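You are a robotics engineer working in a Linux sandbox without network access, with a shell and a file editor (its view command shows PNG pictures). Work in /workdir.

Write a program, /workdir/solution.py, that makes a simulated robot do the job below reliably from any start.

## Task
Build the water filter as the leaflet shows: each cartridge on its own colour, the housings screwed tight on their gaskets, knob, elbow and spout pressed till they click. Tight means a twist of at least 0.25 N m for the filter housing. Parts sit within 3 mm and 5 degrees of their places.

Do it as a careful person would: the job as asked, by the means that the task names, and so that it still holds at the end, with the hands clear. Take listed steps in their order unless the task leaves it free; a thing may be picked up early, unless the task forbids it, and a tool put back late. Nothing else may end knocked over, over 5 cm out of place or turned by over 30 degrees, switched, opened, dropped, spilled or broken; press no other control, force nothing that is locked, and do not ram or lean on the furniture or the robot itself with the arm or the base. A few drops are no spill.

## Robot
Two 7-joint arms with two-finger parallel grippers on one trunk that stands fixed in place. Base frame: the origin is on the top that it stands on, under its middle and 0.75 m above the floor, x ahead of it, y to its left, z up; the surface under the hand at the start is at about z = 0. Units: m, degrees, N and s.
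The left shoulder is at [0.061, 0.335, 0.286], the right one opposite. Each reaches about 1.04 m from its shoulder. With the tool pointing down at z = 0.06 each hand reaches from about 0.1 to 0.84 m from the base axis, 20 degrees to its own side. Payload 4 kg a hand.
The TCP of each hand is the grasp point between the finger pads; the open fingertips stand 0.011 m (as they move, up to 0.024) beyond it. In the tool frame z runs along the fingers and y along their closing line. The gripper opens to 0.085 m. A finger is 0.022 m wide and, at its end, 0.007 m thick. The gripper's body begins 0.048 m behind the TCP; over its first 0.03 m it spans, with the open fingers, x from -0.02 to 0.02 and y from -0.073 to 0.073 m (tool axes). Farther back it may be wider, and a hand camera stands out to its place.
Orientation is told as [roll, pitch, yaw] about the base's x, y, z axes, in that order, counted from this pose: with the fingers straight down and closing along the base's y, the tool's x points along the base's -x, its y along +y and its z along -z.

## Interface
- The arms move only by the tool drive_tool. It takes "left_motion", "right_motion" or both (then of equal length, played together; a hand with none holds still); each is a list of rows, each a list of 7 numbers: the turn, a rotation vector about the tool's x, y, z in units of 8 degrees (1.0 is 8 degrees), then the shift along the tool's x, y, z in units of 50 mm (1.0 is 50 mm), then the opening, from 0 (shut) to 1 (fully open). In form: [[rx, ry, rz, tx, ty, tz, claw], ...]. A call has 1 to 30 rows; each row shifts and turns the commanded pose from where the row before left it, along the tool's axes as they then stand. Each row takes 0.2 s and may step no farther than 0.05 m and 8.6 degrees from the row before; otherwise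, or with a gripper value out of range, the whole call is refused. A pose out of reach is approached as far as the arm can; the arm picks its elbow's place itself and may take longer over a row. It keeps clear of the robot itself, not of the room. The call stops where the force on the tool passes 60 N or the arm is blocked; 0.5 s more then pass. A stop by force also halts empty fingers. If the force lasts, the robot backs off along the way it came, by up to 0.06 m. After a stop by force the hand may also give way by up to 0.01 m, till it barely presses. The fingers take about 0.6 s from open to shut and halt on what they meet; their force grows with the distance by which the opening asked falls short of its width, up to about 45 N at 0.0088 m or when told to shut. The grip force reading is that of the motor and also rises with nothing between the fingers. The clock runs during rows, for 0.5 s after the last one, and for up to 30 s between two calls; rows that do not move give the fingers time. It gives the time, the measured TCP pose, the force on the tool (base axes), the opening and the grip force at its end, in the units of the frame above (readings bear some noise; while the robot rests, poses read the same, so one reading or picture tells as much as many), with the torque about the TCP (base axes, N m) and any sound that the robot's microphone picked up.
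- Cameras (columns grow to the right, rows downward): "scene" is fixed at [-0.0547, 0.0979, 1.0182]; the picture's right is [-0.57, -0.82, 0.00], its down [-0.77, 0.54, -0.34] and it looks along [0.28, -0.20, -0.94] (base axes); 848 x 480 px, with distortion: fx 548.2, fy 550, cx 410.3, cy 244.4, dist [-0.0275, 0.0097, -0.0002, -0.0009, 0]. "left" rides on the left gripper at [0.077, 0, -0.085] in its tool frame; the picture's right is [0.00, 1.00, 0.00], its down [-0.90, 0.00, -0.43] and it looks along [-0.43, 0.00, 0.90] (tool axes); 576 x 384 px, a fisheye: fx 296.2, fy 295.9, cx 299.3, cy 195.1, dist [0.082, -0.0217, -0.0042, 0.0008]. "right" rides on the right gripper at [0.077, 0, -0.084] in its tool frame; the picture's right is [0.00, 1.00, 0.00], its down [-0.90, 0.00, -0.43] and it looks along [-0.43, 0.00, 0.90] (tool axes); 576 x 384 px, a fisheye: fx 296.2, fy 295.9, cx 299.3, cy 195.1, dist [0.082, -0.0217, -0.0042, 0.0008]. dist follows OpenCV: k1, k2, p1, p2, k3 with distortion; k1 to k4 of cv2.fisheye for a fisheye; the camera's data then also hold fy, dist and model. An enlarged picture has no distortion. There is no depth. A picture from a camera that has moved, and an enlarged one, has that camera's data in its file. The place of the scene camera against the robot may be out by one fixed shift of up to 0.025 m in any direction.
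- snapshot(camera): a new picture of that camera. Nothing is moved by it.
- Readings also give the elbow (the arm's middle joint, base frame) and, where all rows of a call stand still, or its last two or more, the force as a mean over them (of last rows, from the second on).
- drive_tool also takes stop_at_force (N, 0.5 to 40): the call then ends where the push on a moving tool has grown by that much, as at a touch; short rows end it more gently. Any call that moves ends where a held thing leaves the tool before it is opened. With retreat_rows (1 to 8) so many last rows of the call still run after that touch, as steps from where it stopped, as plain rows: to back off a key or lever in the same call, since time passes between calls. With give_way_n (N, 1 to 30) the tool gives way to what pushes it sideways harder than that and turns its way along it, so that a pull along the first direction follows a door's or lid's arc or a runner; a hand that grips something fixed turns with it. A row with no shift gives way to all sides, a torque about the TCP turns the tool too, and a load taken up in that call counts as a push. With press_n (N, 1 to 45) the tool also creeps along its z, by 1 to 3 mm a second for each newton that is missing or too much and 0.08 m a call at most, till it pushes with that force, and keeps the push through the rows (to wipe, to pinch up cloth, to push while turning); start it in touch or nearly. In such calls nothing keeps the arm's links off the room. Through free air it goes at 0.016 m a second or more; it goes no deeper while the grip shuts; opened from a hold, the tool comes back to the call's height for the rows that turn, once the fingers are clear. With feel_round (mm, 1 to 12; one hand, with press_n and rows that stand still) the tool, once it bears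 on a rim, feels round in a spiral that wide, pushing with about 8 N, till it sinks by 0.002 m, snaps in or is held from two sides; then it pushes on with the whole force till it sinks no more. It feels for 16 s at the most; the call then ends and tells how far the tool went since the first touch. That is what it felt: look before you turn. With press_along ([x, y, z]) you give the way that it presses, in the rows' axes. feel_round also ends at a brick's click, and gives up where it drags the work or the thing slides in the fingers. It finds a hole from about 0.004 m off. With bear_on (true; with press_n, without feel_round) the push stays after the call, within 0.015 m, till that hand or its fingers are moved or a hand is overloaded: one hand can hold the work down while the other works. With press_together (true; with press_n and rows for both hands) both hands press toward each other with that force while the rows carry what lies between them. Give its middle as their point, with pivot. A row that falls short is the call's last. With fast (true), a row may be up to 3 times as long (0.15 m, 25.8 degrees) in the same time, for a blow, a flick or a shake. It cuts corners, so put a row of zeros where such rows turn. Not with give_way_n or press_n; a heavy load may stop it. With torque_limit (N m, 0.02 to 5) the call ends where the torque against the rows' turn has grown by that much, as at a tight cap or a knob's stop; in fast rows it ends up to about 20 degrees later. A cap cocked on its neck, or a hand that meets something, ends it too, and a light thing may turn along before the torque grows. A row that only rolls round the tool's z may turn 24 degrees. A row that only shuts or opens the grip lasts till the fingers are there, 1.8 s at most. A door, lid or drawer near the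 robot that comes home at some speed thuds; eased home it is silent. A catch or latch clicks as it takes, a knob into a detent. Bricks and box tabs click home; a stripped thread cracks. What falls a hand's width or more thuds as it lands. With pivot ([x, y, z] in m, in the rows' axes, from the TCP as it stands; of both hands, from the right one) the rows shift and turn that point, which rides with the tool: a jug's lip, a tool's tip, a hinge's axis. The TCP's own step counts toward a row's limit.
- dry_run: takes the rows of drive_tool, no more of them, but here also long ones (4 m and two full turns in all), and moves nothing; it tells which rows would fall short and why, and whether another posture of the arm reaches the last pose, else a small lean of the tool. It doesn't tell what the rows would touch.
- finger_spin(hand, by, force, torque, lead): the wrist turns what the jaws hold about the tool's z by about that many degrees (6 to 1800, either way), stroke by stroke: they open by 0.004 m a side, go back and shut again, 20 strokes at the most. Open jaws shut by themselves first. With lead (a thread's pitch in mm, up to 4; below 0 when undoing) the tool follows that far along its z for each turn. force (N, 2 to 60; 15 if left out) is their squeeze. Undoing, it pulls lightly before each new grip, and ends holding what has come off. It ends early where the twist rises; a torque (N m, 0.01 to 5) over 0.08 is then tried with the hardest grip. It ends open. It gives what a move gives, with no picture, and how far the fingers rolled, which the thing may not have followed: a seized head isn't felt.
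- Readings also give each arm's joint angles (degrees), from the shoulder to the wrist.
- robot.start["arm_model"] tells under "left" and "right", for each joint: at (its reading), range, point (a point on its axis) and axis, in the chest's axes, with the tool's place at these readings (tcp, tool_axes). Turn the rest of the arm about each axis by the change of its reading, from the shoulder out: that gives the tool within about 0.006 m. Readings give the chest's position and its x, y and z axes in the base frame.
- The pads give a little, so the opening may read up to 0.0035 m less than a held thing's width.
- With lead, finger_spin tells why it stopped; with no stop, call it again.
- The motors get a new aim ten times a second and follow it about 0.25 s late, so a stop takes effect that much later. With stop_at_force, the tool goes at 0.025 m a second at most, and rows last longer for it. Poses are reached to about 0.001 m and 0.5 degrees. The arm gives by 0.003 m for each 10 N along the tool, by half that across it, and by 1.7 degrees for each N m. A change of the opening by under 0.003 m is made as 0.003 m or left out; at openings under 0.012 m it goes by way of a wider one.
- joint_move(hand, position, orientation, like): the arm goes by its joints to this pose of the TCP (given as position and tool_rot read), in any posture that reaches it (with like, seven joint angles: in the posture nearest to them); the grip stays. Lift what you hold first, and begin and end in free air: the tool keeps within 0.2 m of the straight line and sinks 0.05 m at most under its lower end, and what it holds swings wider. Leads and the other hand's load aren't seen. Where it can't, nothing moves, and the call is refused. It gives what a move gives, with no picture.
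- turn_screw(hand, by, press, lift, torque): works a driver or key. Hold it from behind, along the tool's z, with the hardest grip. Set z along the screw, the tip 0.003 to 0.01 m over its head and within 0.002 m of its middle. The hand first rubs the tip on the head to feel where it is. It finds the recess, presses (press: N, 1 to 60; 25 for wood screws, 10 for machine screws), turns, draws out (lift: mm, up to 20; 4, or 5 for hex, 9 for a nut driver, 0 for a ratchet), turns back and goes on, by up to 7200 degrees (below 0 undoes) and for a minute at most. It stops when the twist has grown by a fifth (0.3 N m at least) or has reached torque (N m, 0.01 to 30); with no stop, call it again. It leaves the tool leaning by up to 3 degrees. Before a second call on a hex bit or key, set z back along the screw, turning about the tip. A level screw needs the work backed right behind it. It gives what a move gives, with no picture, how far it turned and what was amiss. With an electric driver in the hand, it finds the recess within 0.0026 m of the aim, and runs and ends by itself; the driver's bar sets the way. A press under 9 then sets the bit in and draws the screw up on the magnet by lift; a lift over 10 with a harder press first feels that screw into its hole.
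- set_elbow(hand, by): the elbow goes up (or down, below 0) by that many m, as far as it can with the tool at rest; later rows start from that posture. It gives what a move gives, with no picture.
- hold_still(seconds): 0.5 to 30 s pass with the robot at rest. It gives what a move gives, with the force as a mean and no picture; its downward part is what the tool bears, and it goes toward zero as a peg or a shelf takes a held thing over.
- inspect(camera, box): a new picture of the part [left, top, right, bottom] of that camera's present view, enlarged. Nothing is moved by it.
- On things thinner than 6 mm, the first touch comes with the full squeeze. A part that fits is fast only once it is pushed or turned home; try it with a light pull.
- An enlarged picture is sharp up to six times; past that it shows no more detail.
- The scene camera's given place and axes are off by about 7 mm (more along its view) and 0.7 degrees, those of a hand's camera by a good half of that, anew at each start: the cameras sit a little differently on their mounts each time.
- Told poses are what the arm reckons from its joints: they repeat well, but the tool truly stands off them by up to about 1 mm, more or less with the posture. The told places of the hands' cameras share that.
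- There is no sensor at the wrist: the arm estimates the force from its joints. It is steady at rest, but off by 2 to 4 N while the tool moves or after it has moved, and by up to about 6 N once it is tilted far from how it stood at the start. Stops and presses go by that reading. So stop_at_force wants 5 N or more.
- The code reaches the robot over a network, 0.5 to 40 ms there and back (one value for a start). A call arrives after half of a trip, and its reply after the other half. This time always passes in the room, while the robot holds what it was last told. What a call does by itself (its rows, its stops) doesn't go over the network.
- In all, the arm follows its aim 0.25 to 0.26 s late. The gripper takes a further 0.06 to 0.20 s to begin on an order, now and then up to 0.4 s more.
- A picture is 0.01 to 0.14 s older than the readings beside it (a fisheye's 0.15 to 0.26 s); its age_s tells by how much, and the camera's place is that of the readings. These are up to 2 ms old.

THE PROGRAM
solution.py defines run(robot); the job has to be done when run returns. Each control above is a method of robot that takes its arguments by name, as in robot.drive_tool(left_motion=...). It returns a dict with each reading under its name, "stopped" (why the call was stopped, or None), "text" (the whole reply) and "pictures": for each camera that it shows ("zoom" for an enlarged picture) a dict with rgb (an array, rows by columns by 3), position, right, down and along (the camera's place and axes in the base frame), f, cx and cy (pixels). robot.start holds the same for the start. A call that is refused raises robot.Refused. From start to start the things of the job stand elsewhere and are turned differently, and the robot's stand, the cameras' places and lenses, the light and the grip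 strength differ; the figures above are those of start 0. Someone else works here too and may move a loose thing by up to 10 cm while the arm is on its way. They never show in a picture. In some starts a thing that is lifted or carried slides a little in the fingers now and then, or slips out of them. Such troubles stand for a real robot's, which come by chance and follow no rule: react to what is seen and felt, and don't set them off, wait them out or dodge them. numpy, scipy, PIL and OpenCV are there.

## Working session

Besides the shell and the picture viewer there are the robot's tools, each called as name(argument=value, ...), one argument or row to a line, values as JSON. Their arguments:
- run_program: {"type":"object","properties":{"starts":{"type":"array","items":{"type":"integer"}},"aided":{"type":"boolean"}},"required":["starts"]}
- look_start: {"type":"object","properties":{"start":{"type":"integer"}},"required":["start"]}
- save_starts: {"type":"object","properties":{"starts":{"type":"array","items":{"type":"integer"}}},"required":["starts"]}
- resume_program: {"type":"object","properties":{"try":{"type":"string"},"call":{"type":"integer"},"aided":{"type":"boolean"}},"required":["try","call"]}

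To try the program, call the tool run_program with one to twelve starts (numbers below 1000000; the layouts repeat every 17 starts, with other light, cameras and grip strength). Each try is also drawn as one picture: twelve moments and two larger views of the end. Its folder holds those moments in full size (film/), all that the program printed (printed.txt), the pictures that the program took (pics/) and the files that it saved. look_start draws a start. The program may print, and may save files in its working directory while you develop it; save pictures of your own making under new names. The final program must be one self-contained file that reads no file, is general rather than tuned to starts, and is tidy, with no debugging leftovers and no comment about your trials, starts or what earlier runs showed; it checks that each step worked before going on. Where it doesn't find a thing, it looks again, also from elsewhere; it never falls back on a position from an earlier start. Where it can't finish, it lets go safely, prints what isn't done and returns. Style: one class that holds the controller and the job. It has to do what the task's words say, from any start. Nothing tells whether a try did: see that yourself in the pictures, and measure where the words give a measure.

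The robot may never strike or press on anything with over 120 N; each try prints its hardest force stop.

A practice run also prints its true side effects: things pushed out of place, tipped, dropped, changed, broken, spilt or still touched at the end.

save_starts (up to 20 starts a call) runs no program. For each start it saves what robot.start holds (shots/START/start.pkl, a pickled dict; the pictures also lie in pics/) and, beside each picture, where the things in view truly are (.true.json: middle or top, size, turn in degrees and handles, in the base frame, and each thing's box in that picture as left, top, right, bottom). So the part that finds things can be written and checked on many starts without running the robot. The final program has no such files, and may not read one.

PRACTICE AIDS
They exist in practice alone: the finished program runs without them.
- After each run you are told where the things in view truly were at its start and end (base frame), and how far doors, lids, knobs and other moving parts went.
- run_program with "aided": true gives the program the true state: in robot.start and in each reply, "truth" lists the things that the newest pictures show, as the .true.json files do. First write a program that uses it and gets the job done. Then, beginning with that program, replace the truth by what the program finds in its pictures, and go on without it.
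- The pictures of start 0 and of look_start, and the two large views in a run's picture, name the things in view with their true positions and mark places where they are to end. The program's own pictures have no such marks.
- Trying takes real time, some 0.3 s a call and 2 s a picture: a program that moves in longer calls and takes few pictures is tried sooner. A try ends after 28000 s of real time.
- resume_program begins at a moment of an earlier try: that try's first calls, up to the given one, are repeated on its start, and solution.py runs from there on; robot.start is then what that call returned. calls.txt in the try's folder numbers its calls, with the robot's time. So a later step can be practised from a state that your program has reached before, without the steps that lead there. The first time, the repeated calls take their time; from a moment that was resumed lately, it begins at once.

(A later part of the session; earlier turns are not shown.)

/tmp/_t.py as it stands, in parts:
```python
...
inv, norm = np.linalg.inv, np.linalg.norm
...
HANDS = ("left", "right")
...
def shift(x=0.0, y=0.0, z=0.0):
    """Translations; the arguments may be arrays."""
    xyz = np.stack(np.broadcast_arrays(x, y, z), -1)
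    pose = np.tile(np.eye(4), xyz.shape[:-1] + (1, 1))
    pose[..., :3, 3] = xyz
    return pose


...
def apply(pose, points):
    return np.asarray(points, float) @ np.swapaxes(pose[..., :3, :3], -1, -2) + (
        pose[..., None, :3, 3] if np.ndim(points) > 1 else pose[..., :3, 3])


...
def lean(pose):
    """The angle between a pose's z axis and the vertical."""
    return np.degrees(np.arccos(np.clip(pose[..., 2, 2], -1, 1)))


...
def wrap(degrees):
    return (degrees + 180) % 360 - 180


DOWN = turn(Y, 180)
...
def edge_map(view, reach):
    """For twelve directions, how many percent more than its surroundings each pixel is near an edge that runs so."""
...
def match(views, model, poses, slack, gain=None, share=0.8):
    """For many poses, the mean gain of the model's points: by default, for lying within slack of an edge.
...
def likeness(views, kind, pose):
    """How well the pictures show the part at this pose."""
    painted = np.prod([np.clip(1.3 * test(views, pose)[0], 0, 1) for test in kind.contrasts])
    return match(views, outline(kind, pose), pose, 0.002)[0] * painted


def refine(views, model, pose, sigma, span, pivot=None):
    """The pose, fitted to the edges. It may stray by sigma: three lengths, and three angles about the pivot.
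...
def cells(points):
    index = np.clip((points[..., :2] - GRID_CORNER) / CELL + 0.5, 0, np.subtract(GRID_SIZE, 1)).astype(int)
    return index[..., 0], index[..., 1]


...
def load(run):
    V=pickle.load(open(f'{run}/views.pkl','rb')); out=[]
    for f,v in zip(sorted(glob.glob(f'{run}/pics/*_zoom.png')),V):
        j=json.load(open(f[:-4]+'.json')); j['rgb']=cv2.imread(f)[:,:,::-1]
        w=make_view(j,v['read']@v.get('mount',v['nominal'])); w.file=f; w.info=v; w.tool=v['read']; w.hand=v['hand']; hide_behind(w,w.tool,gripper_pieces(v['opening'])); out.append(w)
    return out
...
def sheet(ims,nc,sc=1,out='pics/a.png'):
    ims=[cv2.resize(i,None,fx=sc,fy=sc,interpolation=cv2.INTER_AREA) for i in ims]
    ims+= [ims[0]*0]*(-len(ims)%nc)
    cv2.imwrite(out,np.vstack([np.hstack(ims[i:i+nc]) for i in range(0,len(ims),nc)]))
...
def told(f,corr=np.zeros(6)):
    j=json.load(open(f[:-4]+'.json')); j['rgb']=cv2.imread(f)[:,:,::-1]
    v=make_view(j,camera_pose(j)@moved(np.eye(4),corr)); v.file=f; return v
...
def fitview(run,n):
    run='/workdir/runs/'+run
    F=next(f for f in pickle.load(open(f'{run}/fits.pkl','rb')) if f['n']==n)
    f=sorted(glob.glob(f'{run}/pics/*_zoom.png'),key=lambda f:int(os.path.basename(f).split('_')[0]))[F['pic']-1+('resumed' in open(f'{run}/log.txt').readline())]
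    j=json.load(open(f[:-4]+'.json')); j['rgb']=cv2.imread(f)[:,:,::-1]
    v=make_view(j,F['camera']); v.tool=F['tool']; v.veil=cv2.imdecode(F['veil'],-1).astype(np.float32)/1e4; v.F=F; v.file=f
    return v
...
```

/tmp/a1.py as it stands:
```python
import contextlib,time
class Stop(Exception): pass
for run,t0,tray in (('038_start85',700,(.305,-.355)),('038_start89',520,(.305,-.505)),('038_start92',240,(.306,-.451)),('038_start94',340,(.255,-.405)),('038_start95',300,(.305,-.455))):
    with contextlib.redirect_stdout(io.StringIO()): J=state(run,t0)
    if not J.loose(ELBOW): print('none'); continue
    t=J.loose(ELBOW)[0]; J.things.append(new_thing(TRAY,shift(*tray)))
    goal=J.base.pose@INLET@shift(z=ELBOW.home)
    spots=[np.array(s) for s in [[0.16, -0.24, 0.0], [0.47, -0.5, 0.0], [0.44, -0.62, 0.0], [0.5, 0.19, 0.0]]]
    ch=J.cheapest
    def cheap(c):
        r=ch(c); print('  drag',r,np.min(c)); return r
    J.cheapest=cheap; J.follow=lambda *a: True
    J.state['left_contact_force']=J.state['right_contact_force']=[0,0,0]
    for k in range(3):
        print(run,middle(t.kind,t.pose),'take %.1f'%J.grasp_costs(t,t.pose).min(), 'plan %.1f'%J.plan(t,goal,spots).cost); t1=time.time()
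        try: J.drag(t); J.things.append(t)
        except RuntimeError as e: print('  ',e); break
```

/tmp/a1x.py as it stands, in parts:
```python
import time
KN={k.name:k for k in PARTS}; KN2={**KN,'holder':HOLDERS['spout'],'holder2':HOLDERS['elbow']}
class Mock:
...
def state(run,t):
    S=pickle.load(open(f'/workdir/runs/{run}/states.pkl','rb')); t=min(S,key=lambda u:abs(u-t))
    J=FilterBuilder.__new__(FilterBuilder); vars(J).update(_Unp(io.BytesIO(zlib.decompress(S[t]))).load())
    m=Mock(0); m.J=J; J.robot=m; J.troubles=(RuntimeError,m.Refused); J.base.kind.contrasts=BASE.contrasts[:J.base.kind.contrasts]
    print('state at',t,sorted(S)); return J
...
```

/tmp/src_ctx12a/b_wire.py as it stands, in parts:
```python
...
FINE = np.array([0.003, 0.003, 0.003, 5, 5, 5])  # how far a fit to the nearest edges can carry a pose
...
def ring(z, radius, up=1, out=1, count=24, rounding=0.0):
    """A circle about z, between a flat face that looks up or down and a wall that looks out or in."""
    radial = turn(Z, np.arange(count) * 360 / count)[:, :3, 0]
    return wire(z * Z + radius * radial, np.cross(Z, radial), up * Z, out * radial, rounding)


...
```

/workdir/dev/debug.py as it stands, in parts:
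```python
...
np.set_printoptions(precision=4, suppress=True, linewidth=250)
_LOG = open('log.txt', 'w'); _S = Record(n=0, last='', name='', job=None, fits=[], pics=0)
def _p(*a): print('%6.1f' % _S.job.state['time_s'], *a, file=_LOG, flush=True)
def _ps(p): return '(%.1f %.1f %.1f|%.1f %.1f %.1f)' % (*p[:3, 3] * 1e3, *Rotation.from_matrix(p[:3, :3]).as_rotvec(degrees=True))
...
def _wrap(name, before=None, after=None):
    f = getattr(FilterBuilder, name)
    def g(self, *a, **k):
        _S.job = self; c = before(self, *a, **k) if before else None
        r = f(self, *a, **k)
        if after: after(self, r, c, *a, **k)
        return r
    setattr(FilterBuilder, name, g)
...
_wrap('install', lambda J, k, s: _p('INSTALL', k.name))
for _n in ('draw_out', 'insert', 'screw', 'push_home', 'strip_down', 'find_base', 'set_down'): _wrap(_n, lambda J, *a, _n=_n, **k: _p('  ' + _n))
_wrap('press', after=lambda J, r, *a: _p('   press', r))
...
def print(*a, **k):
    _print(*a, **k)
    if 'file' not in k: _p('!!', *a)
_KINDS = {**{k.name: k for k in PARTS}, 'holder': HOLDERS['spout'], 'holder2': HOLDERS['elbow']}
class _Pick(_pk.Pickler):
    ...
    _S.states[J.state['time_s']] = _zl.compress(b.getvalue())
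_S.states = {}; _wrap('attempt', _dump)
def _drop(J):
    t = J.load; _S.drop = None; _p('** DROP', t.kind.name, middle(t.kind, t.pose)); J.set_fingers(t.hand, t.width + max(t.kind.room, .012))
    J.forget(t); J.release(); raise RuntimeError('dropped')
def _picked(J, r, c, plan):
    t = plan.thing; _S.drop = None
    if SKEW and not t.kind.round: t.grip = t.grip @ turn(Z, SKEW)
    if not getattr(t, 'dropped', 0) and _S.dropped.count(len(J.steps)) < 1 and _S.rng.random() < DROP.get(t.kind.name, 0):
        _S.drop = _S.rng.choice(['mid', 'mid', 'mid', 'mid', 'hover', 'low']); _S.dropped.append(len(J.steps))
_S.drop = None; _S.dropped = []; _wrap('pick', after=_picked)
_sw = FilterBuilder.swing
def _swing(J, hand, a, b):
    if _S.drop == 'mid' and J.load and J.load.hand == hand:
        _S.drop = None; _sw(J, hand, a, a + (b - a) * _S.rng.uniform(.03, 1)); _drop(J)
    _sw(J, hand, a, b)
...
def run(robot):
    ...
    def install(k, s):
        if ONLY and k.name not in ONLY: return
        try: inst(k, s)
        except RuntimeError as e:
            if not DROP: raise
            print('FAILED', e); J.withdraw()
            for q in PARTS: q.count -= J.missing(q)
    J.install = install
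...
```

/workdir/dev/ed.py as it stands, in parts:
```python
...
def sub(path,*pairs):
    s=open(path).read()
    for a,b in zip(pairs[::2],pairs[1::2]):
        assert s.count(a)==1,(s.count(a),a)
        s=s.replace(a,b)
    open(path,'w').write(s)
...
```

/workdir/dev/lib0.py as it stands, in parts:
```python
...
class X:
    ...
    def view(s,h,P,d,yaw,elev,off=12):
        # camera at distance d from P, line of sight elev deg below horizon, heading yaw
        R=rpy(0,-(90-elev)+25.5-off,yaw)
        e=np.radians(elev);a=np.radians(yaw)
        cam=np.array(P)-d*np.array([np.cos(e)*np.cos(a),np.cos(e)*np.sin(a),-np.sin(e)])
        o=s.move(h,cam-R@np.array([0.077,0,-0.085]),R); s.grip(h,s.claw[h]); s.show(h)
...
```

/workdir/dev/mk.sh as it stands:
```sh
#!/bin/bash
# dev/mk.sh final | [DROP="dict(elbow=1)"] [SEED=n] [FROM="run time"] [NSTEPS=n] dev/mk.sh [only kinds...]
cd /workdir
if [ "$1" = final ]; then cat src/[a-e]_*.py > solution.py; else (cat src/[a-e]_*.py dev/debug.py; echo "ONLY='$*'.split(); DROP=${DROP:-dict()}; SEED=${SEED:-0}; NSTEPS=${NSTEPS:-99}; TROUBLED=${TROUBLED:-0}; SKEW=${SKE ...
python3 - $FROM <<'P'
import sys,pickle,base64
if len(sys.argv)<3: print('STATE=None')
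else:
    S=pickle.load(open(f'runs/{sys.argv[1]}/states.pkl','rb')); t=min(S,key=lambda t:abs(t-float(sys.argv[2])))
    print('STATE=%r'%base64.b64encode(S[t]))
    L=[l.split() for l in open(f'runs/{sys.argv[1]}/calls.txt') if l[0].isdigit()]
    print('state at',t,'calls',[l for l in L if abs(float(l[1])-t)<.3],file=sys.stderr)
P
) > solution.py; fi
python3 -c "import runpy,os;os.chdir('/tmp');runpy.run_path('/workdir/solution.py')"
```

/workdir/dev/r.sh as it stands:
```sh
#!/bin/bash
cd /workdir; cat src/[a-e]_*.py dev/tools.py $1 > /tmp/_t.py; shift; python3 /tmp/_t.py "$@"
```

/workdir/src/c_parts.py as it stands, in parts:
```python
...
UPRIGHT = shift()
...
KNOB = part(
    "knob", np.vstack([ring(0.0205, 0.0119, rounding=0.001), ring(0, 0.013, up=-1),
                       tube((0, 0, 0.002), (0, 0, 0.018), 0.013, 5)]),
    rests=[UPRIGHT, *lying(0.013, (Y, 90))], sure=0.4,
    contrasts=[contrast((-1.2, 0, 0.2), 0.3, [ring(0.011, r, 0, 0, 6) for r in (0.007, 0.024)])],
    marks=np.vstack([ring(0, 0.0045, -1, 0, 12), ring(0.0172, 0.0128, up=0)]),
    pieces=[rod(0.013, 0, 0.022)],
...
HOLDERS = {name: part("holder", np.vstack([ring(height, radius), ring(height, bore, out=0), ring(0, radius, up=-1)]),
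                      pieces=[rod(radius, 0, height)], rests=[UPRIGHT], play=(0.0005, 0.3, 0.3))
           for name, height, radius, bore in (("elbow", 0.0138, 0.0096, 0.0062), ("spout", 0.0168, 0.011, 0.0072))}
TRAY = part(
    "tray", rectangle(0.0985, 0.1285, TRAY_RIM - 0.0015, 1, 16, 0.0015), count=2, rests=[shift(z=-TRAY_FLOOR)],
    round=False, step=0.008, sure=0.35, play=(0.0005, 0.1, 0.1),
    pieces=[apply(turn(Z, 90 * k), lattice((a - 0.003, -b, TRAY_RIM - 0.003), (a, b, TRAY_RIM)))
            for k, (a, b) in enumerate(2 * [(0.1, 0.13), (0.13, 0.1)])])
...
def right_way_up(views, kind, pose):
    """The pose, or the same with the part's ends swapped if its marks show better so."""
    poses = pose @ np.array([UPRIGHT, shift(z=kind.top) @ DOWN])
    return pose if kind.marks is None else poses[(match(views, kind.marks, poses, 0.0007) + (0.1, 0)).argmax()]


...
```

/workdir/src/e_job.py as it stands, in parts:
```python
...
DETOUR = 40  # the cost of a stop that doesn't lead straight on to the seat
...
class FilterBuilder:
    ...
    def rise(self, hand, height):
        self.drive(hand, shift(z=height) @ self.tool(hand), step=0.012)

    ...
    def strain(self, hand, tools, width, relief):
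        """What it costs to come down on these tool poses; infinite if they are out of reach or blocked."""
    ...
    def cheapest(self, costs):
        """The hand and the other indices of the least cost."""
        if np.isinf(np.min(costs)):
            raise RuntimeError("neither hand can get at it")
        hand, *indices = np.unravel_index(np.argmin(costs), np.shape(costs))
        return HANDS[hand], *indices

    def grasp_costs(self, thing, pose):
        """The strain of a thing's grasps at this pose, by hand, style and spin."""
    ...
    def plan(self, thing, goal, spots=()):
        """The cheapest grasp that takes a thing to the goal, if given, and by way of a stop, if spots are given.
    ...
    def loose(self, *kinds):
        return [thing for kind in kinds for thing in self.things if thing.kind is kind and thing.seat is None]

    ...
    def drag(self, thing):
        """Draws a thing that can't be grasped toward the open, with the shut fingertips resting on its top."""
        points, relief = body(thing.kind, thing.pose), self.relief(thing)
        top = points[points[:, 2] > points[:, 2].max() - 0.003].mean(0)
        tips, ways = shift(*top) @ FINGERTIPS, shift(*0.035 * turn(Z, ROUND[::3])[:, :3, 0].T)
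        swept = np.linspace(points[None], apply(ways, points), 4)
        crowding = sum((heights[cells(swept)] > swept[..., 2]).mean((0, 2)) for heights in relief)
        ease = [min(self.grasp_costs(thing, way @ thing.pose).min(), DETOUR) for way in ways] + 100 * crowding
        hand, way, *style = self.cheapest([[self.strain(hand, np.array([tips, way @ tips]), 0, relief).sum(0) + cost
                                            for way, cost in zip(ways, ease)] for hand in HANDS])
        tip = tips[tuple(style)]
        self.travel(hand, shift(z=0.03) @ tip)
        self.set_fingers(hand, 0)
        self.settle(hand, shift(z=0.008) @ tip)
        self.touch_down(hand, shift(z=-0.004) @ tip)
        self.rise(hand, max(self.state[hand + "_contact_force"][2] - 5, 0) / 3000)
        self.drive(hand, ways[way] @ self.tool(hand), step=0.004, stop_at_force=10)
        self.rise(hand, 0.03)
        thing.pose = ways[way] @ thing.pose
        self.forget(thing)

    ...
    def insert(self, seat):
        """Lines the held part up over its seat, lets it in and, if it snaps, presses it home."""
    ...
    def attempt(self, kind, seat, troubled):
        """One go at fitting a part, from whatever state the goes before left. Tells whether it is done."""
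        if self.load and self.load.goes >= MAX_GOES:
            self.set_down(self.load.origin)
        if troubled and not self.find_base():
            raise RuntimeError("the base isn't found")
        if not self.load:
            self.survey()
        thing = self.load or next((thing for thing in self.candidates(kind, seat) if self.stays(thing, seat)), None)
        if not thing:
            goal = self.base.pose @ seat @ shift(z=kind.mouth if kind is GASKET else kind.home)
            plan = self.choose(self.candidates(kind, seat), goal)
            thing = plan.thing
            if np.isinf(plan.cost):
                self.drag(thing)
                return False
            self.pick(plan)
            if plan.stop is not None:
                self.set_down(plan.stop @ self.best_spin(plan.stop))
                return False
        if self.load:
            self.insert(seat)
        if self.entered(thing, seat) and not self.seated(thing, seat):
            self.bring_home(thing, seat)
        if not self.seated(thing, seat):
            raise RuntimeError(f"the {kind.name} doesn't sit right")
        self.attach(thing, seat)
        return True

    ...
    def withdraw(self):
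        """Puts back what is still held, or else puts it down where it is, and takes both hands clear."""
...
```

```bash
cd /workdir; cat > /tmp/e.py <<'E'
import sys; sys.path.insert(0,'/workdir/dev')
from ed import *
C,J='/workdir/src/c_parts.py','/workdir/src/e_job.py'
sub(J,'''        crowding = sum((heights[cells(swept)] > swept[..., 2]).mean((0, 2)) for heights in relief)
        ease = [min(self.grasp_costs(thing, way @ thing.pose).min(), DETOUR) for way in ways] + 100 * crowding
        hand, way, *style = self.cheapest([[self.strain(hand, np.array([tips, way @ tips]), 0, relief).sum(0) + cost
                                            for way, cost in zip(ways, ease)] for hand in HANDS])
''','''        costs = np.array([min(self.grasp_costs(thing, way @ thing.pose).min(), DETOUR) for way in ways])
        for heights, weight in zip(relief, (300, 20, 10, 5, 5)):
            costs += weight * (heights[cells(swept)] > swept[..., 2] + 0.002).mean((0, 2))
        for arm in self.arms.values():  # it is cramped near a shoulder
            costs += 200 * np.maximum(0.33 - norm((apply(ways, top) - arm.shoulder)[:, :2], axis=1), 0)
        hand, way, *style = self.cheapest([[self.strain(hand, np.array([tips, way @ tips]), 0, relief).sum(0) + cost
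                                            for way, cost in zip(ways, costs)] for hand in HANDS])
''','''            if np.isinf(plan.cost):
                self.drag''','''            if np.isinf(plan.cost) or plan.cost > DETOUR + 30 and lean(thing.pose) > 45:
                self.drag''')
D='/workdir/dev/debug.py'
sub(D,"_S.rng.choice(['mid', 'mid', 'mid', 'mid', 'hover', 'low'])","_S.rng.choice(['top', 'top', 'top', 'lift', 'mid', 'mid', 'mid', 'hover'])",
"_S.dropped.append(len(J.steps))\n","_S.dropped.append(len(J.steps))\n    if _S.drop == 'lift': J.rise(t.hand, .03); _drop(J)\n",
"    if _S.drop == 'mid' and J.load","    if _S.drop == 'top' and J.load and J.load.hand == hand: _drop(J)\n    if _S.drop == 'mid' and J.load",
"for _n in ('draw_out',","for _n in ('drag', 'draw_out',",
"_S.states = {}; _wrap('attempt', _dump)","""def _limit(J, *a):
    if DROP and J.state['time_s'] > _S.t0 + 700: raise TimeoutError
_S.states = {}; _wrap('attempt', _dump); _wrap('attempt', _limit); _wrap('recover', _limit)
_wrap('detect', lambda J, v: len(J.loose(TRAY)), lambda J, r, c, v: len(J.loose(TRAY)) > c and _p('  tray', _ps(J.loose(TRAY)[-1].pose)))""",
"        try: inst(k, s)\n        except RuntimeError as e:","        _S.t0 = J.state['time_s']\n        try: inst(k, s)\n        except (RuntimeError, TimeoutError) as e:",
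"'holder2': HOLDERS['elbow']}","'holder2': HOLDERS['elbow'], 'tray': TRAY}",
"            print('FAILED', e); J.withdraw()\n","            print('FAILED', e); J.withdraw(); _S.t0 = 1e9\n",
"_S = Record(n=0,","_S = Record(t0=1e9, n=0,")
sub('/workdir/dev/sim.py',"'holder2':HOLDERS['elbow']}","'holder2':HOLDERS['elbow'],'tray':TRAY}")
E
python3 /tmp/e.py; sed -i 's/, .plan %.1f.%J.plan(t,goal,spots).cost//' /tmp/a1.py; cat dev/sim.py /tmp/a1.py > /tmp/a1x.py; time dev/r.sh /tmp/a1x.py
cat > /tmp/a4.py <<'E'
# knob marks and contrast on recorded views
for r,ns in (('94',[33,34]),('85',[40,42,44]),('89',[36,41]),('88',[21]),('90',[28]),('96',[39]),('92',[32]),('86',[31])):
    for n in ns:
        v=fitview('038_start'+r,n); p=v.F['pose']
        p=refine([v],KNOB.wires,p,(.002,.002,.0005,1,1,1),.002)
        P=p@np.array([UPRIGHT,shift(z=KNOB.top)@DOWN])
        print(r,n,round(lean(p)),match([v],KNOB.marks,P,.0007),'like %.2f'%likeness([v],KNOB,p),'con',KNOB.contrasts[0]([v],p), 'edges %.2f'%match([v],KNOB.wires,p,.002)[0])
E
dev/r.sh /tmp/a4.py
```

```text
038_start85 [ 0.3052 -0.2473  0.0122] take 35.1
  drag ('right', np.int64(11), np.int64(1), np.int64(20)) 20.715272336806763
038_start85 [ 0.3355 -0.2648  0.0122] take 3.6
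  drag ('left', np.int64(10), np.int64(2), np.int64(11)) 16.066054607338963
038_start85 [ 0.353  -0.2951  0.0122] take 5.0
  drag ('right', np.int64(1), np.int64(0), np.int64(28)) 11.276518742000466
038_start89 [ 0.2685 -0.3596  0.0094] take inf
  drag ('right', np.int64(11), np.int64(1), np.int64(24)) 91.12705535287871
038_start89 [ 0.2988 -0.3771  0.0094] take 32.2
  drag ('right', np.int64(9), np.int64(1), np.int64(10)) 59.00329551982466
038_start89 [ 0.2988 -0.4121  0.0094] take 9.7
  drag ('right', np.int64(11), np.int64(1), np.int64(16)) 15.9061109407255
038_start92 [ 0.4922 -0.0437  0.0091] take inf
  drag ('right', np.int64(4), np.int64(0), np.int64(21)) 12.222812334384242
038_start92 [ 0.4747 -0.0134  0.0091] take 5.3
  drag ('right', np.int64(4), np.int64(0), np.int64(19)) 6.081471058911916
038_start92 [0.4572 0.0169 0.0091] take 2.7
  drag ('left', np.int64(5), np.int64(0), np.int64(14)) 3.224727342015377
038_start94 [ 0.3287 -0.3635  0.0125] take inf
  drag ('right', np.int64(4), np.int64(1), np.int64(18)) 25.06584256036309
038_start94 [ 0.3112 -0.3332  0.0125] take 6.0
  drag ('right', np.int64(3), np.int64(1), np.int64(18)) 22.663326578480913
038_start94 [ 0.3112 -0.2982  0.0125] take 6.0
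  drag ('right', np.int64(9), np.int64(1), np.int64(18)) 22.993582129635787
none
94 33 1 [0.305  0.5091] like 0.66 con [0.919] edges 0.66
94 34 1 [0.3282 0.2296] like 0.54 con [0.8826] edges 0.54
85 40 0 [0.1291 0.0083] like 0.07 con [0.7809] edges 0.07
85 42 1 [0.3782 0.037 ] like 0.13 con [0.9864] edges 0.13
85 44 0 [ 0.3473 -0.0191] like 0.17 con [0.9586] edges 0.17
89 36 90 [ 0.4857 -0.0991] like 0.41 con [0.7978] edges 0.41
89 41 90 [ 0.48   -0.0333] like 0.45 con [0.7666] edges 0.45
88 21 93 [ 0.3945 -0.06  ] like 0.48 con [0.7342] edges 0.50
90 28 90 [ 0.36   -0.0848] like 0.60 con [0.7451] edges 0.62
96 39 1 [ 0.4518 -0.03  ] like 0.49 con [1.] edges 0.49
92 32 0 [ 0.5764 -0.0026] like 0.55 con [1.] edges 0.55
86 31 1 [ 0.6136 -0.0583] like 0.70 con [1.] edges 0.70
real	0m21.367s
user	0m36.917s
sys	0m0.477s
```

```bash
cd /workdir; cat > /tmp/a4.py <<'E'
def med(v):
    dx, dy = (cv2.Sobel(v.log, cv2.CV_32F, k, 1 - k, scale=125) for k in (1, 0))
    return np.median(np.hypot(dx,dy).max(2))
for run in ['037_start%d'%s for s in (85,88,89,90,91,92,93,94,96)]+['033_start%d'%s for s in (68,69,72,73,75,76,77,79,80,83)]:
    F=sorted(glob.glob(f'/workdir/runs/{run}/pics/*_zoom.png'))[::4]
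    m=[med(told(f)) for f in F]; print(run,np.round(np.percentile(m,[0,25,50,75,100]),1))
ims=[]
for r,n in (('85',42),('89',36),('94',33)):
    v=fitview('038_start'+r,n); print(r,n,med(v)); edge_map(v,5)
    e=np.min(v.maps['gaps'],axis=0)==0; im=v.rgb[:,:,::-1].astype(np.uint8).copy(); im[e]=255; ims.append(im)
sheet(ims,3)
E
dev/r.sh /tmp/a4.py
```

```text
037_start85 [ 4.5 10.4 14.8 15.8 19.3]
037_start88 [ 3.1  9.5 11.7 12.7 19.9]
037_start89 [ 4.3  9.8 11.4 14.8 18.7]
037_start90 [ 4.2  8.8  9.7 10.4 15. ]
037_start91 [ 4.9 10.  11.4 13.1 15. ]
037_start92 [ 3.8  9.1 10.3 11.8 17.1]
037_start93 [ 4.9  7.6  9.8 10.9 16.7]
037_start94 [ 6.8  9.6 11.8 13.1 15.9]
037_start96 [ 4.1  6.3  9.  13.5 17. ]
033_start68 [ 7.9  9.3 13.6 15.7 19.6]
033_start69 [ 4.2  9.4 14.7 18.5 24.3]
033_start72 [ 5.6  7.5 10.1 14.2 19.2]
033_start73 [ 4.4  8.7 10.8 11.6 14.6]
033_start75 [ 3.3 10.1 12.5 13.8 16.7]
033_start76 [ 5.6 10.2 12.8 13.9 18. ]
033_start77 [ 5.3  7.2  8.6 10.3 13. ]
033_start79 [10.  14.3 15.7 17.4 25.2]
033_start80 [ 3.8  6.9  8.6 10.5 16.5]
033_start83 [ 4.8 11.2 12.4 14.5 17.7]
85 42 15.685905
89 36 13.214022
94 33 9.4034
```

View /workdir/pics/a.png

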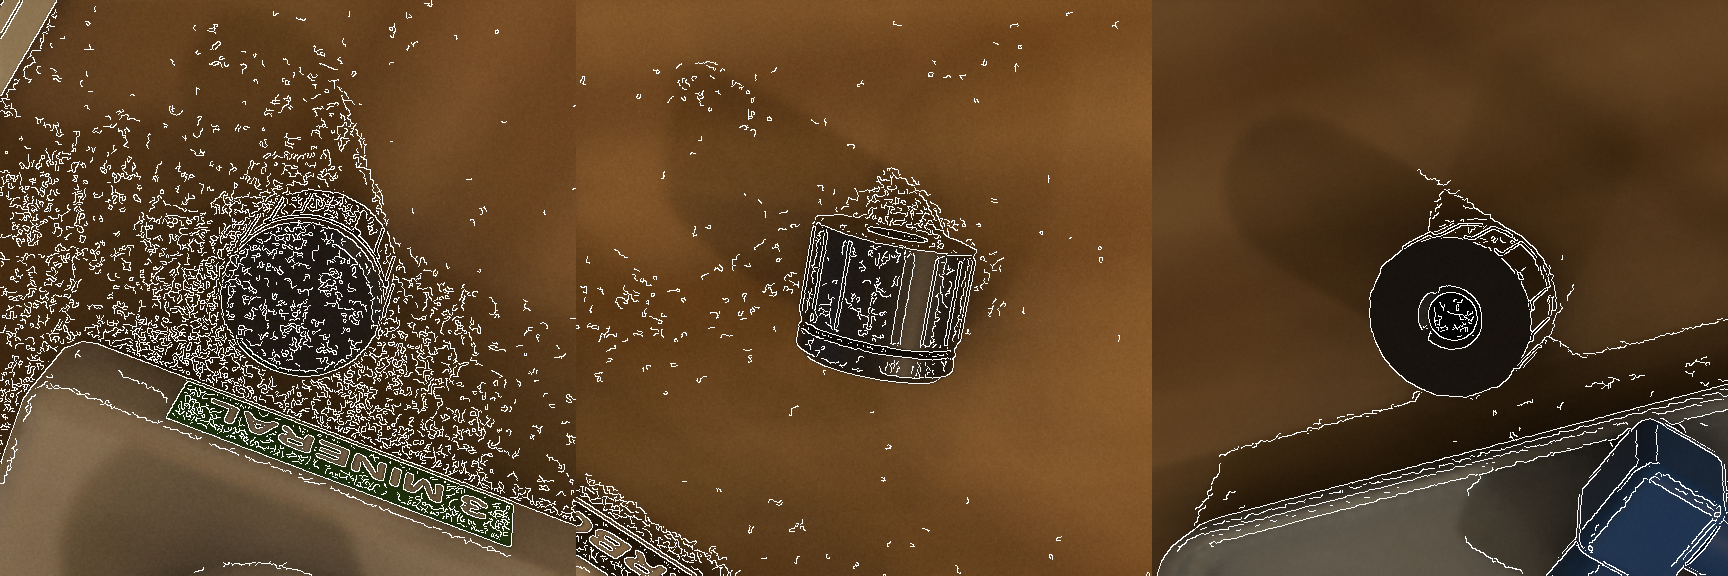

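```bash
cd /workdir; cat > /tmp/a4.py <<'E'
from collections import defaultdict
def gaps(view,lim):
    dx, dy = (cv2.Sobel(view.log, cv2.CV_32F, k, 1 - k, scale=125) for k in (1, 0))
    if lim:
        grain = cv2.medianBlur(cv2.convertScaleAbs(np.hypot(dx, dy).max(2)), 31)
        damp=(lim / np.clip(grain, lim, 2.2*lim).astype(np.float32))[...,None]; dx,dy=dx*damp,dy*damp
    along = np.degrees(np.arctan2(2 * (dx * dy).sum(2), (dx * dx - dy * dy).sum(2))) / 2 + 90
    on_edge = cv2.Canny(dx.astype(np.int16), dy.astype(np.int16), 22, 40, L2gradient=True) > 0
    g = (cv2.distanceTransform(np.uint8(~(on_edge & (abs(wrap(2 * (along - angle))) < 34))), cv2.DIST_L2, 3) for angle in np.arange(7.5, 180, 15))
    view.maps={"gaps":[cv2.convertScaleAbs(np.minimum(gap, 31), alpha=8) for gap in g]}
L=(0,16,13)
for r,n in (('85',42),('85',44),('89',36),('94',33),('94',34)):
    v=fitview('038_start'+r,n); o=[]; p=refine([v],KNOB.wires,v.F['pose'],(.002,.002,.0005,1,1,1),.002)
    for lim in L: gaps(v,lim); o.append(likeness([v],KNOB,p))
    print(r,n,np.round(o,2))
R=defaultdict(list)
for run in ['037_start85','033_start69','033_start79','037_start93']:
    for F in pickle.load(open(f'/workdir/runs/{run}/fits.pkl','rb'))[::2]:
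        if not F['score']: continue
        v=fitview(run,F['n']); o=[]
        for lim in L: gaps(v,lim); o.append(match([v],F['model'].astype(float),F['pose'],.001,share=.3)[0])
        R[F['name']].append(o)
for k,v in R.items():
    v=np.array(v); print(k,len(v),'mean',v.mean(0).round(3),'min',v.min(0).round(2),'worst change',(v-v[:,:1]).min(0).round(2))
E
time dev/r.sh /tmp/a4.py
```

```text
85 42 [0.13 0.47 0.63]
85 44 [0.17 0.46 0.61]
89 36 [0.42 0.52 0.62]
94 33 [0.66 0.68 0.69]
94 34 [0.54 0.63 0.67]
base 83 mean [0.624 0.647 0.649] min [0.33 0.36 0.35] worst change [ 0.   -0.03 -0.07]
elbow 12 mean [0.604 0.634 0.638] min [0.46 0.47 0.47] worst change [ 0.   -0.03 -0.03]
knob 12 mean [0.603 0.697 0.705] min [0.48 0.59 0.59] worst change [0.   0.03 0.03]
gasket 39 mean [0.608 0.653 0.657] min [0.44 0.44 0.44] worst change [0.   0.   0.01]
cartridge 31 mean [0.592 0.627 0.627] min [0.43 0.49 0.48] worst change [ 0.   -0.01 -0.03]
housing 49 mean [0.495 0.502 0.495] min [0.25 0.26 0.28] worst change [ 0.   -0.04 -0.07]
spout 8 mean [0.369 0.362 0.358] min [0.28 0.24 0.24] worst change [ 0.   -0.04 -0.05]
holder 2 mean [0.529 0.595 0.609] min [0.51 0.54 0.55] worst change [0.   0.03 0.04]
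real	1m41.920s
user	1m38.741s
sys	0m2.854s
```

```bash
cd /workdir; python3 - <<'E'
s=open('/tmp/a4.py').read()
s=s.replace('''        grain = cv2.medianBlur(cv2.convertScaleAbs(np.hypot(dx, dy).max(2)), 31)
        damp=(lim / np.clip(grain, lim, 2.2*lim).astype(np.float32))[...,None]; dx,dy=dx*damp,dy*damp
''','''        level=np.exp(view.log); damp=np.minimum(lim*level/np.percentile((np.hypot(dx,dy)*level)[::4,::4],40),1); dx,dy=np.float32(dx*damp),np.float32(dy*damp)
''').replace('L=(0,16,13)','L=(0,8,6.5)').replace("[::2]:\n        if not F['score']: continue","[::]:\n        if not F['score'] or (F['n']%5 and F['name']!='spout'): continue")
open('/tmp/a5.py','w').write(s)
E
time dev/r.sh /tmp/a5.py
```

```text
85 42 [0.13 0.7  0.7 ]
85 44 [0.17 0.68 0.69]
89 36 [0.42 0.6  0.62]
94 33 [0.66 0.71 0.71]
94 34 [0.54 0.63 0.65]
elbow 4 mean [0.591 0.603 0.598] min [0.46 0.49 0.49] worst change [ 0.   -0.01 -0.02]
base 47 mean [0.592 0.61  0.607] min [0.34 0.34 0.34] worst change [ 0.   -0.03 -0.06]
knob 4 mean [0.61  0.691 0.693] min [0.52 0.58 0.59] worst change [0.   0.04 0.04]
gasket 11 mean [0.633 0.694 0.697] min [0.48 0.65 0.67] worst change [ 0.  0. -0.]
cartridge 11 mean [0.596 0.612 0.592] min [0.47 0.49 0.49] worst change [ 0.   -0.06 -0.06]
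housing 12 mean [0.554 0.559 0.542] min [0.49 0.5  0.46] worst change [ 0.   -0.02 -0.07]
spout 16 mean [0.371 0.362 0.359] min [0.26 0.22 0.21] worst change [ 0.   -0.06 -0.07]
real	0m44.645s
user	0m42.494s
sys	0m1.908s
```

```bash
cd /workdir; sed -i 's/L=(0,8,6.5)/L=(0,12,10)/; s/^for run in .*/for run in ["037_start85","033_start69","033_start79","037_start93","037_start88","033_start68","037_start90"]:/; s/F\[.n.\]%5/F["n"]%9/' /tmp/a5.py; time dev/r.sh /tmp/a5.py
```

```text
85 42 [0.13 0.56 0.67]
85 44 [0.17 0.6  0.68]
89 36 [0.42 0.54 0.59]
94 33 [0.66 0.68 0.69]
94 34 [0.54 0.6  0.61]
base 42 mean [0.645 0.66  0.66 ] min [0.41 0.42 0.43] worst change [ 0.   -0.   -0.03]
gasket 14 mean [0.651 0.672 0.673] min [0.47 0.48 0.48] worst change [ 0.   -0.01 -0.01]
cartridge 12 mean [0.563 0.576 0.573] min [0.48 0.49 0.5 ] worst change [ 0.   -0.03 -0.02]
housing 13 mean [0.454 0.46  0.462] min [0.33 0.33 0.33] worst change [ 0.   -0.01 -0.  ]
spout 28 mean [0.367 0.364 0.363] min [0.26 0.26 0.24] worst change [ 0.   -0.02 -0.04]
holder 3 mean [0.636 0.652 0.662] min [0.57 0.61 0.64] worst change [0. 0. 0.]
knob 1 mean [0.731 0.712 0.718] min [0.73 0.71 0.72] worst change [ 0.   -0.02 -0.01]
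real	0m47.379s
user	0m44.737s
sys	0m2.328s
```

```bash
cd /workdir; cat > /tmp/e.py <<'E'
import sys; sys.path.insert(0,'/workdir/dev')
from ed import *
B,C,J='/workdir/src/b_wire.py','/workdir/src/c_parts.py','/workdir/src/e_job.py'
sub(B,'''        along = np.degrees(np.arctan2(2 *''','''        light = np.exp(view.log)  # where it is dark, an edge must stand out from the picture's grain
        damping = np.minimum(12 * light / (1 + np.quantile((np.hypot(dx, dy) * light)[::4, ::4], 0.4)), 1)
        dx, dy = dx * damping, dy * damping
        along = np.degrees(np.arctan2(2 *''')
sub(C,'''    poses = pose @ np.array([UPRIGHT, shift(z=kind.top) @ DOWN])
    return pose if kind.marks is None else poses[(match(views, kind.marks, poses, 0.0007) + (0.1, 0)).argmax()]
''','''    if kind.marks is None:
        return pose
    swapped = refine(views, kind.wires, pose @ shift(z=kind.top) @ DOWN, FINE / 3, 0.0015)
    return max(pose, swapped, key=lambda way: match(views, kind.marks, way, 0.0007)[0] + 0.05 * (way is pose))
''','ring(0, 0.0045, -1, 0, 12), ring(0.0172, 0.0128, up=0)','ring(0, 0.0044, -1, 0), ring(0.0172, 0.0128, up=0)')
E
python3 /tmp/e.py; cat > /tmp/a4.py <<'E'
for r,ns in (('94',[33,34,35]),('85',[42,44]),('89',[36,41]),('88',[21]),('90',[28]),('96',[39]),('92',[32]),('86',[31])):
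    for n in ns:
        v=fitview('038_start'+r,n); p=v.F['pose']
        p=refine([v],KNOB.wires,p,(.002,.002,.0005,1,1,1),.002); q=refine([v],KNOB.wires,p@shift(z=KNOB.top)@DOWN,FINE/3,.0015)
        print(r,n,round(lean(p)),match([v],KNOB.marks,np.array([p,q]),.0007),round(lean(right_way_up([v],KNOB,p))),round(lean(right_way_up([v],KNOB,q))),'like %.2f'%likeness([v],KNOB,p), v.maps[2].dtype if 2 in v.maps else '')
E
dev/r.sh /tmp/a4.py
```

```text
94 33 1 [0.283  0.3918] 179 179 like 0.68 
94 34 1 [0.2364 0.382 ] 180 180 like 0.60 
94 35 1 [0.0955 0.384 ] 180 180 like 0.18 
85 42 1 [ 0.5727 -0.0611] 1 1 like 0.56 
85 44 0 [ 0.5636 -0.0291] 0 1 like 0.60 
89 36 90 [ 0.5937 -0.0709] 90 90 like 0.54 
89 41 90 [0.5378 0.0258] 90 90 like 0.53 
88 21 93 [0.36   0.4094] 93 86 like 0.50 
90 28 90 [ 0.36  -0.138] 90 89 like 0.60 
96 39 1 [0.5082 0.0066] 1 2 like 0.61 
92 32 0 [ 0.6218 -0.024 ] 0 0 like 0.68 
86 31 1 [ 0.6118 -0.0174] 1 1 like 0.70 
```

```bash
cd /workdir; DROP="dict(elbow=1,spout=1)" SEED=1 dev/mk.sh elbow spout; grep -c SPOUTX solution.py
```

```text
0
```

run_program(
  starts=[85,89,92,94],
)

```text
start 85: the program ran to its end; ended at 492 s after 243 calls; force stops 0; side effects: none; picture: runs/039_start85/film.png
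truly, at the start (base frame, m): water filter base middle [0.334, -0.084, 0.028], turned 14.0 degrees; housing gasket middle [0.342, 0.175, 0.014], turned 1.0 degrees; sediment cartridge middle [0.24, 0.257, 0.047], turned 1.0 degrees; housing gasket middle [0.34, 0.259, 0.014], turned 1.0 degrees; carbon cartridge middle [0.238, 0.341, 0.047], turned 1.0 degrees; housing gasket middle [0.338, 0.343, 0.014], turned 1.0 degrees; mineral cartridge middle [0.242, 0.173, 0.047], turned 1.0 degrees; filter housing middle [0.253, -0.269, 0.054], turned 180.0 degrees; filter housing middle [0.253, -0.355, 0.054], turned 180.0 degrees; filter housing middle [0.289, -0.439, 0.032], turned -166.0 degrees; swivel spout middle [0.355, -0.436, 0.073], turned -180.0 degrees; inlet elbow middle [0.355, -0.339, 0.023], turned 180.0 degrees; tap knob middle [0.355, -0.265, 0.015], turned 180.0 degrees; water filter leaflet middle [0.608, -0.053, 0.133], turned -87.0 degrees; spray bottle trigger middle [0.5, -0.699, 0.097], turned to -0.0 degrees (shut 0.0, open 20.0); filter housing tray middle [0.305, -0.355, 0.011], turned 180.0 degrees
truly, at the end (base frame, m): water filter base middle [0.334, -0.084, 0.028], turned 14.0 degrees; housing gasket middle [0.342, 0.175, 0.014], turned 1.0 degrees; sediment cartridge middle [0.24, 0.257, 0.047], turned 1.0 degrees; housing gasket middle [0.34, 0.259, 0.014], turned 1.0 degrees; carbon cartridge middle [0.238, 0.341, 0.047], turned 1.0 degrees; housing gasket middle [0.338, 0.343, 0.014], turned 1.0 degrees; mineral cartridge middle [0.242, 0.173, 0.047], turned 1.0 degrees; filter housing middle [0.253, -0.269, 0.054], turned -180.0 degrees; filter housing middle [0.254, -0.355, 0.054], turned -180.0 degrees; filter housing middle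 [0.298, -0.427, 0.032], turned 56.0 degrees; swivel spout middle [0.424, 0.005, 0.1], turned 16.0 degrees; inlet elbow middle [0.215, -0.062, 0.049], turned 14.0 degrees; tap knob middle [0.355, -0.265, 0.015], turned -180.0 degrees
truly, parts that move: spray bottle trigger turns from 0 (shut) to 20 (open) degrees: -0 at the start, -0 to -0 on the way, -0 at the end
elbow: it slipped out of the fingers
spout: it slipped out of the fingers

start 89: the program ran to its end; ended at 516 s after 233 calls; force stops 0; side effects: none; picture: runs/039_start89/film.png
truly, at the start (base frame, m): water filter base middle [0.338, -0.2, 0.028], turned 49.0 degrees; housing gasket middle [0.347, 0.021, 0.014], turned 0.0 degrees; sediment cartridge middle [0.247, 0.105, 0.047], turned 0.0 degrees; housing gasket middle [0.347, 0.105, 0.014], turned 0.0 degrees; carbon cartridge middle [0.247, 0.189, 0.047], turned 0.0 degrees; housing gasket middle [0.347, 0.189, 0.014], turned 0.0 degrees; mineral cartridge middle [0.247, 0.021, 0.047], turned 0.0 degrees; filter housing middle [0.253, -0.419, 0.054], turned 180.0 degrees; filter housing middle [0.16, -0.517, 0.028], turned -106.0 degrees; filter housing middle [0.286, -0.6, 0.032], turned -70.0 degrees; swivel spout middle [0.355, -0.586, 0.073], turned -180.0 degrees; inlet elbow middle [0.355, -0.489, 0.023], turned 180.0 degrees; tap knob middle [0.355, -0.415, 0.015], turned 180.0 degrees; water filter leaflet middle [0.614, -0.178, 0.133], turned -86.0 degrees; filter housing tray middle [0.305, -0.505, 0.011], turned 180.0 degrees; filter cartridge tray middle [0.305, 0.105, 0.006], turned 0.0 degrees
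truly, at the end (base frame, m): water filter base middle [0.338, -0.2, 0.028], turned 49.0 degrees; housing gasket middle [0.347, 0.021, 0.014], turned 0.0 degrees; sediment cartridge middle [0.247, 0.105, 0.047], turned 0.0 degrees; housing gasket middle [0.347, 0.105, 0.014], turned 0.0 degrees; carbon cartridge middle [0.247, 0.189, 0.047], turned 0.0 degrees; housing gasket middle [0.347, 0.189, 0.014], turned 0.0 degrees; mineral cartridge middle [0.247, 0.021, 0.047], turned 0.0 degrees; filter housing middle [0.253, -0.419, 0.054], turned 180.0 degrees; filter housing middle [0.16, -0.517, 0.028], turned -106.0 degrees; filter housing middle [0.285, -0.6, 0.032], turned 80.0 degrees; swivel spout middle [0.36, -0.075, 0.1], turned 50.0 degrees; inlet elbow middle [0.228, -0.251, 0.049], turned 50.0 degrees; tap knob middle [0.355, -0.415, 0.015], turned 180.0 degrees
truly, parts that move: spray bottle trigger turns from 0 (shut) to 20 (open) degrees: -0 at the start, -0 to -0 on the way, -0 at the end
elbow: it slipped out of the fingers
spout: it slipped out of the fingers

start 92: the program ran to its end; ended at 1119 s after 535 calls; force stops 0; side effects: none; picture: runs/039_start92/film.png
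truly, at the start (base frame, m): water filter base middle [0.384, -0.154, 0.028], turned -91.0 degrees; housing gasket middle [0.335, 0.071, 0.014], turned -1.0 degrees; sediment cartridge middle [0.236, 0.157, 0.047], turned -1.0 degrees; housing gasket middle [0.336, 0.155, 0.014], turned -1.0 degrees; carbon cartridge middle [0.238, 0.241, 0.047], turned -1.0 degrees; housing gasket middle [0.338, 0.239, 0.014], turned -1.0 degrees; mineral cartridge middle [0.235, 0.073, 0.047], turned -1.0 degrees; filter housing middle [0.256, -0.365, 0.054], turned 179.0 degrees; filter housing middle [0.254, -0.451, 0.054], turned 179.0 degrees; filter housing middle [0.286, -0.522, 0.032], turned -76.0 degrees; swivel spout middle [0.355, -0.533, 0.073], turned 179.0 degrees; inlet elbow middle [0.357, -0.435, 0.023], turned 179.0 degrees; tap knob middle [0.358, -0.362, 0.015], turned 179.0 degrees; water filter leaflet middle [0.609, -0.178, 0.133], turned -90.0 degrees; filter housing tray middle [0.306, -0.451, 0.011], turned 179.0 degrees; spray bottle trigger middle [0.5, -0.799, 0.097], turned to -0.0 degrees (shut 0.0, open 20.0)
truly, at the end (base frame, m): water filter base middle [0.384, -0.154, 0.028], turned -91.0 degrees; housing gasket middle [0.335, 0.071, 0.014], turned -1.0 degrees; sediment cartridge middle [0.236, 0.157, 0.047], turned -1.0 degrees; housing gasket middle [0.336, 0.155, 0.014], turned -1.0 degrees; carbon cartridge middle [0.238, 0.241, 0.047], turned -1.0 degrees; housing gasket middle [0.338, 0.239, 0.014], turned -1.0 degrees; mineral cartridge middle [0.235, 0.073, 0.047], turned -1.0 degrees; filter housing middle [0.256, -0.363, 0.054], turned -180.0 degrees; filter housing middle [0.257, -0.448, 0.054], turned -180.0 degrees;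 filter housing middle [0.142, -0.621, 0.028], turned 0.0 degrees; swivel spout middle [0.442, -0.619, 0.008], turned -90.0 degrees; inlet elbow middle [0.436, -0.045, 0.049], turned -90.0 degrees; tap knob middle [0.358, -0.358, 0.015], turned -180.0 degrees
truly, parts that move: spray bottle trigger turns from 0 (shut) to 20 (open) degrees: -0 at the start, -0 to -0 on the way, -0 at the end
elbow: it slipped out of the fingers
The elbow is fast, but seems to point 9 degrees aside.
spout: it slipped out of the fingers
spout: the right hand met something
spout: the spout isn't where it was
spout: the right hand met something
spout: the right hand met something
spout: the right hand met something
spout: the fingers missed it
spout: the right hand met something
FAILED

start 94: the program ran to its end; ended at 991 s after 244 calls; force stops 0; side effects: none; picture: runs/039_start94/film.png
truly, at the start (base frame, m): water filter base middle [0.302, -0.112, 0.028], turned 148.0 degrees; housing gasket middle [0.297, 0.121, 0.014], turned 0.0 degrees; sediment cartridge middle [0.197, 0.205, 0.047], turned 0.0 degrees; housing gasket middle [0.297, 0.205, 0.014], turned 0.0 degrees; carbon cartridge middle [0.197, 0.289, 0.047], turned 0.0 degrees; housing gasket middle [0.297, 0.289, 0.014], turned 0.0 degrees; mineral cartridge middle [0.197, 0.121, 0.047], turned 0.0 degrees; filter housing middle [0.203, -0.319, 0.054], turned 180.0 degrees; filter housing middle [0.186, -0.408, 0.032], turned -97.0 degrees; filter housing middle [0.203, -0.491, 0.054], turned 180.0 degrees; swivel spout middle [0.305, -0.486, 0.073], turned -180.0 degrees; inlet elbow middle [0.305, -0.389, 0.023], turned 180.0 degrees; tap knob middle [0.305, -0.315, 0.015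], turned 180.0 degrees; water filter leaflet middle [0.583, -0.084, 0.133], turned -91.0 degrees; spray bottle trigger middle [0.45, -0.748, 0.097], turned to -0.0 degrees (shut 0.0, open 20.0); filter housing tray middle [0.255, -0.405, 0.011], turned 180.0 degrees
truly, at the end (base frame, m): water filter base middle [0.302, -0.112, 0.028], turned 148.0 degrees; housing gasket middle [0.297, 0.121, 0.014], turned 0.0 degrees; sediment cartridge middle [0.197, 0.205, 0.047], turned 0.0 degrees; housing gasket middle [0.297, 0.205, 0.014], turned 0.0 degrees; carbon cartridge middle [0.197, 0.289, 0.047], turned 0.0 degrees; housing gasket middle [0.297, 0.289, 0.014], turned 0.0 degrees; mineral cartridge middle [0.197, 0.121, 0.047], turned 0.0 degrees; filter housing middle [0.203, -0.319, 0.054], turned 180.0 degrees; filter housing middle [0.229, -0.4, 0.032], turned 10.0 degrees; filter housing middle [0.203, -0.491, 0.054], turned -180.0 degrees; swivel spout middle [0.272, -0.223, 0.034], turned 8.0 degrees; inlet elbow middle [0.369, -0.213, 0.049], turned 148.0 degrees; tap knob middle [0.305, -0.315, 0.015], turned -180.0 degrees
truly, parts that move: spray bottle trigger turns from 0 (shut) to 20 (open) degrees: -0 at the start, -0 to -0 on the way, -0 at the end
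elbow: it slipped out of the fingers
spout: it slipped out of the fingers
FAILED
```

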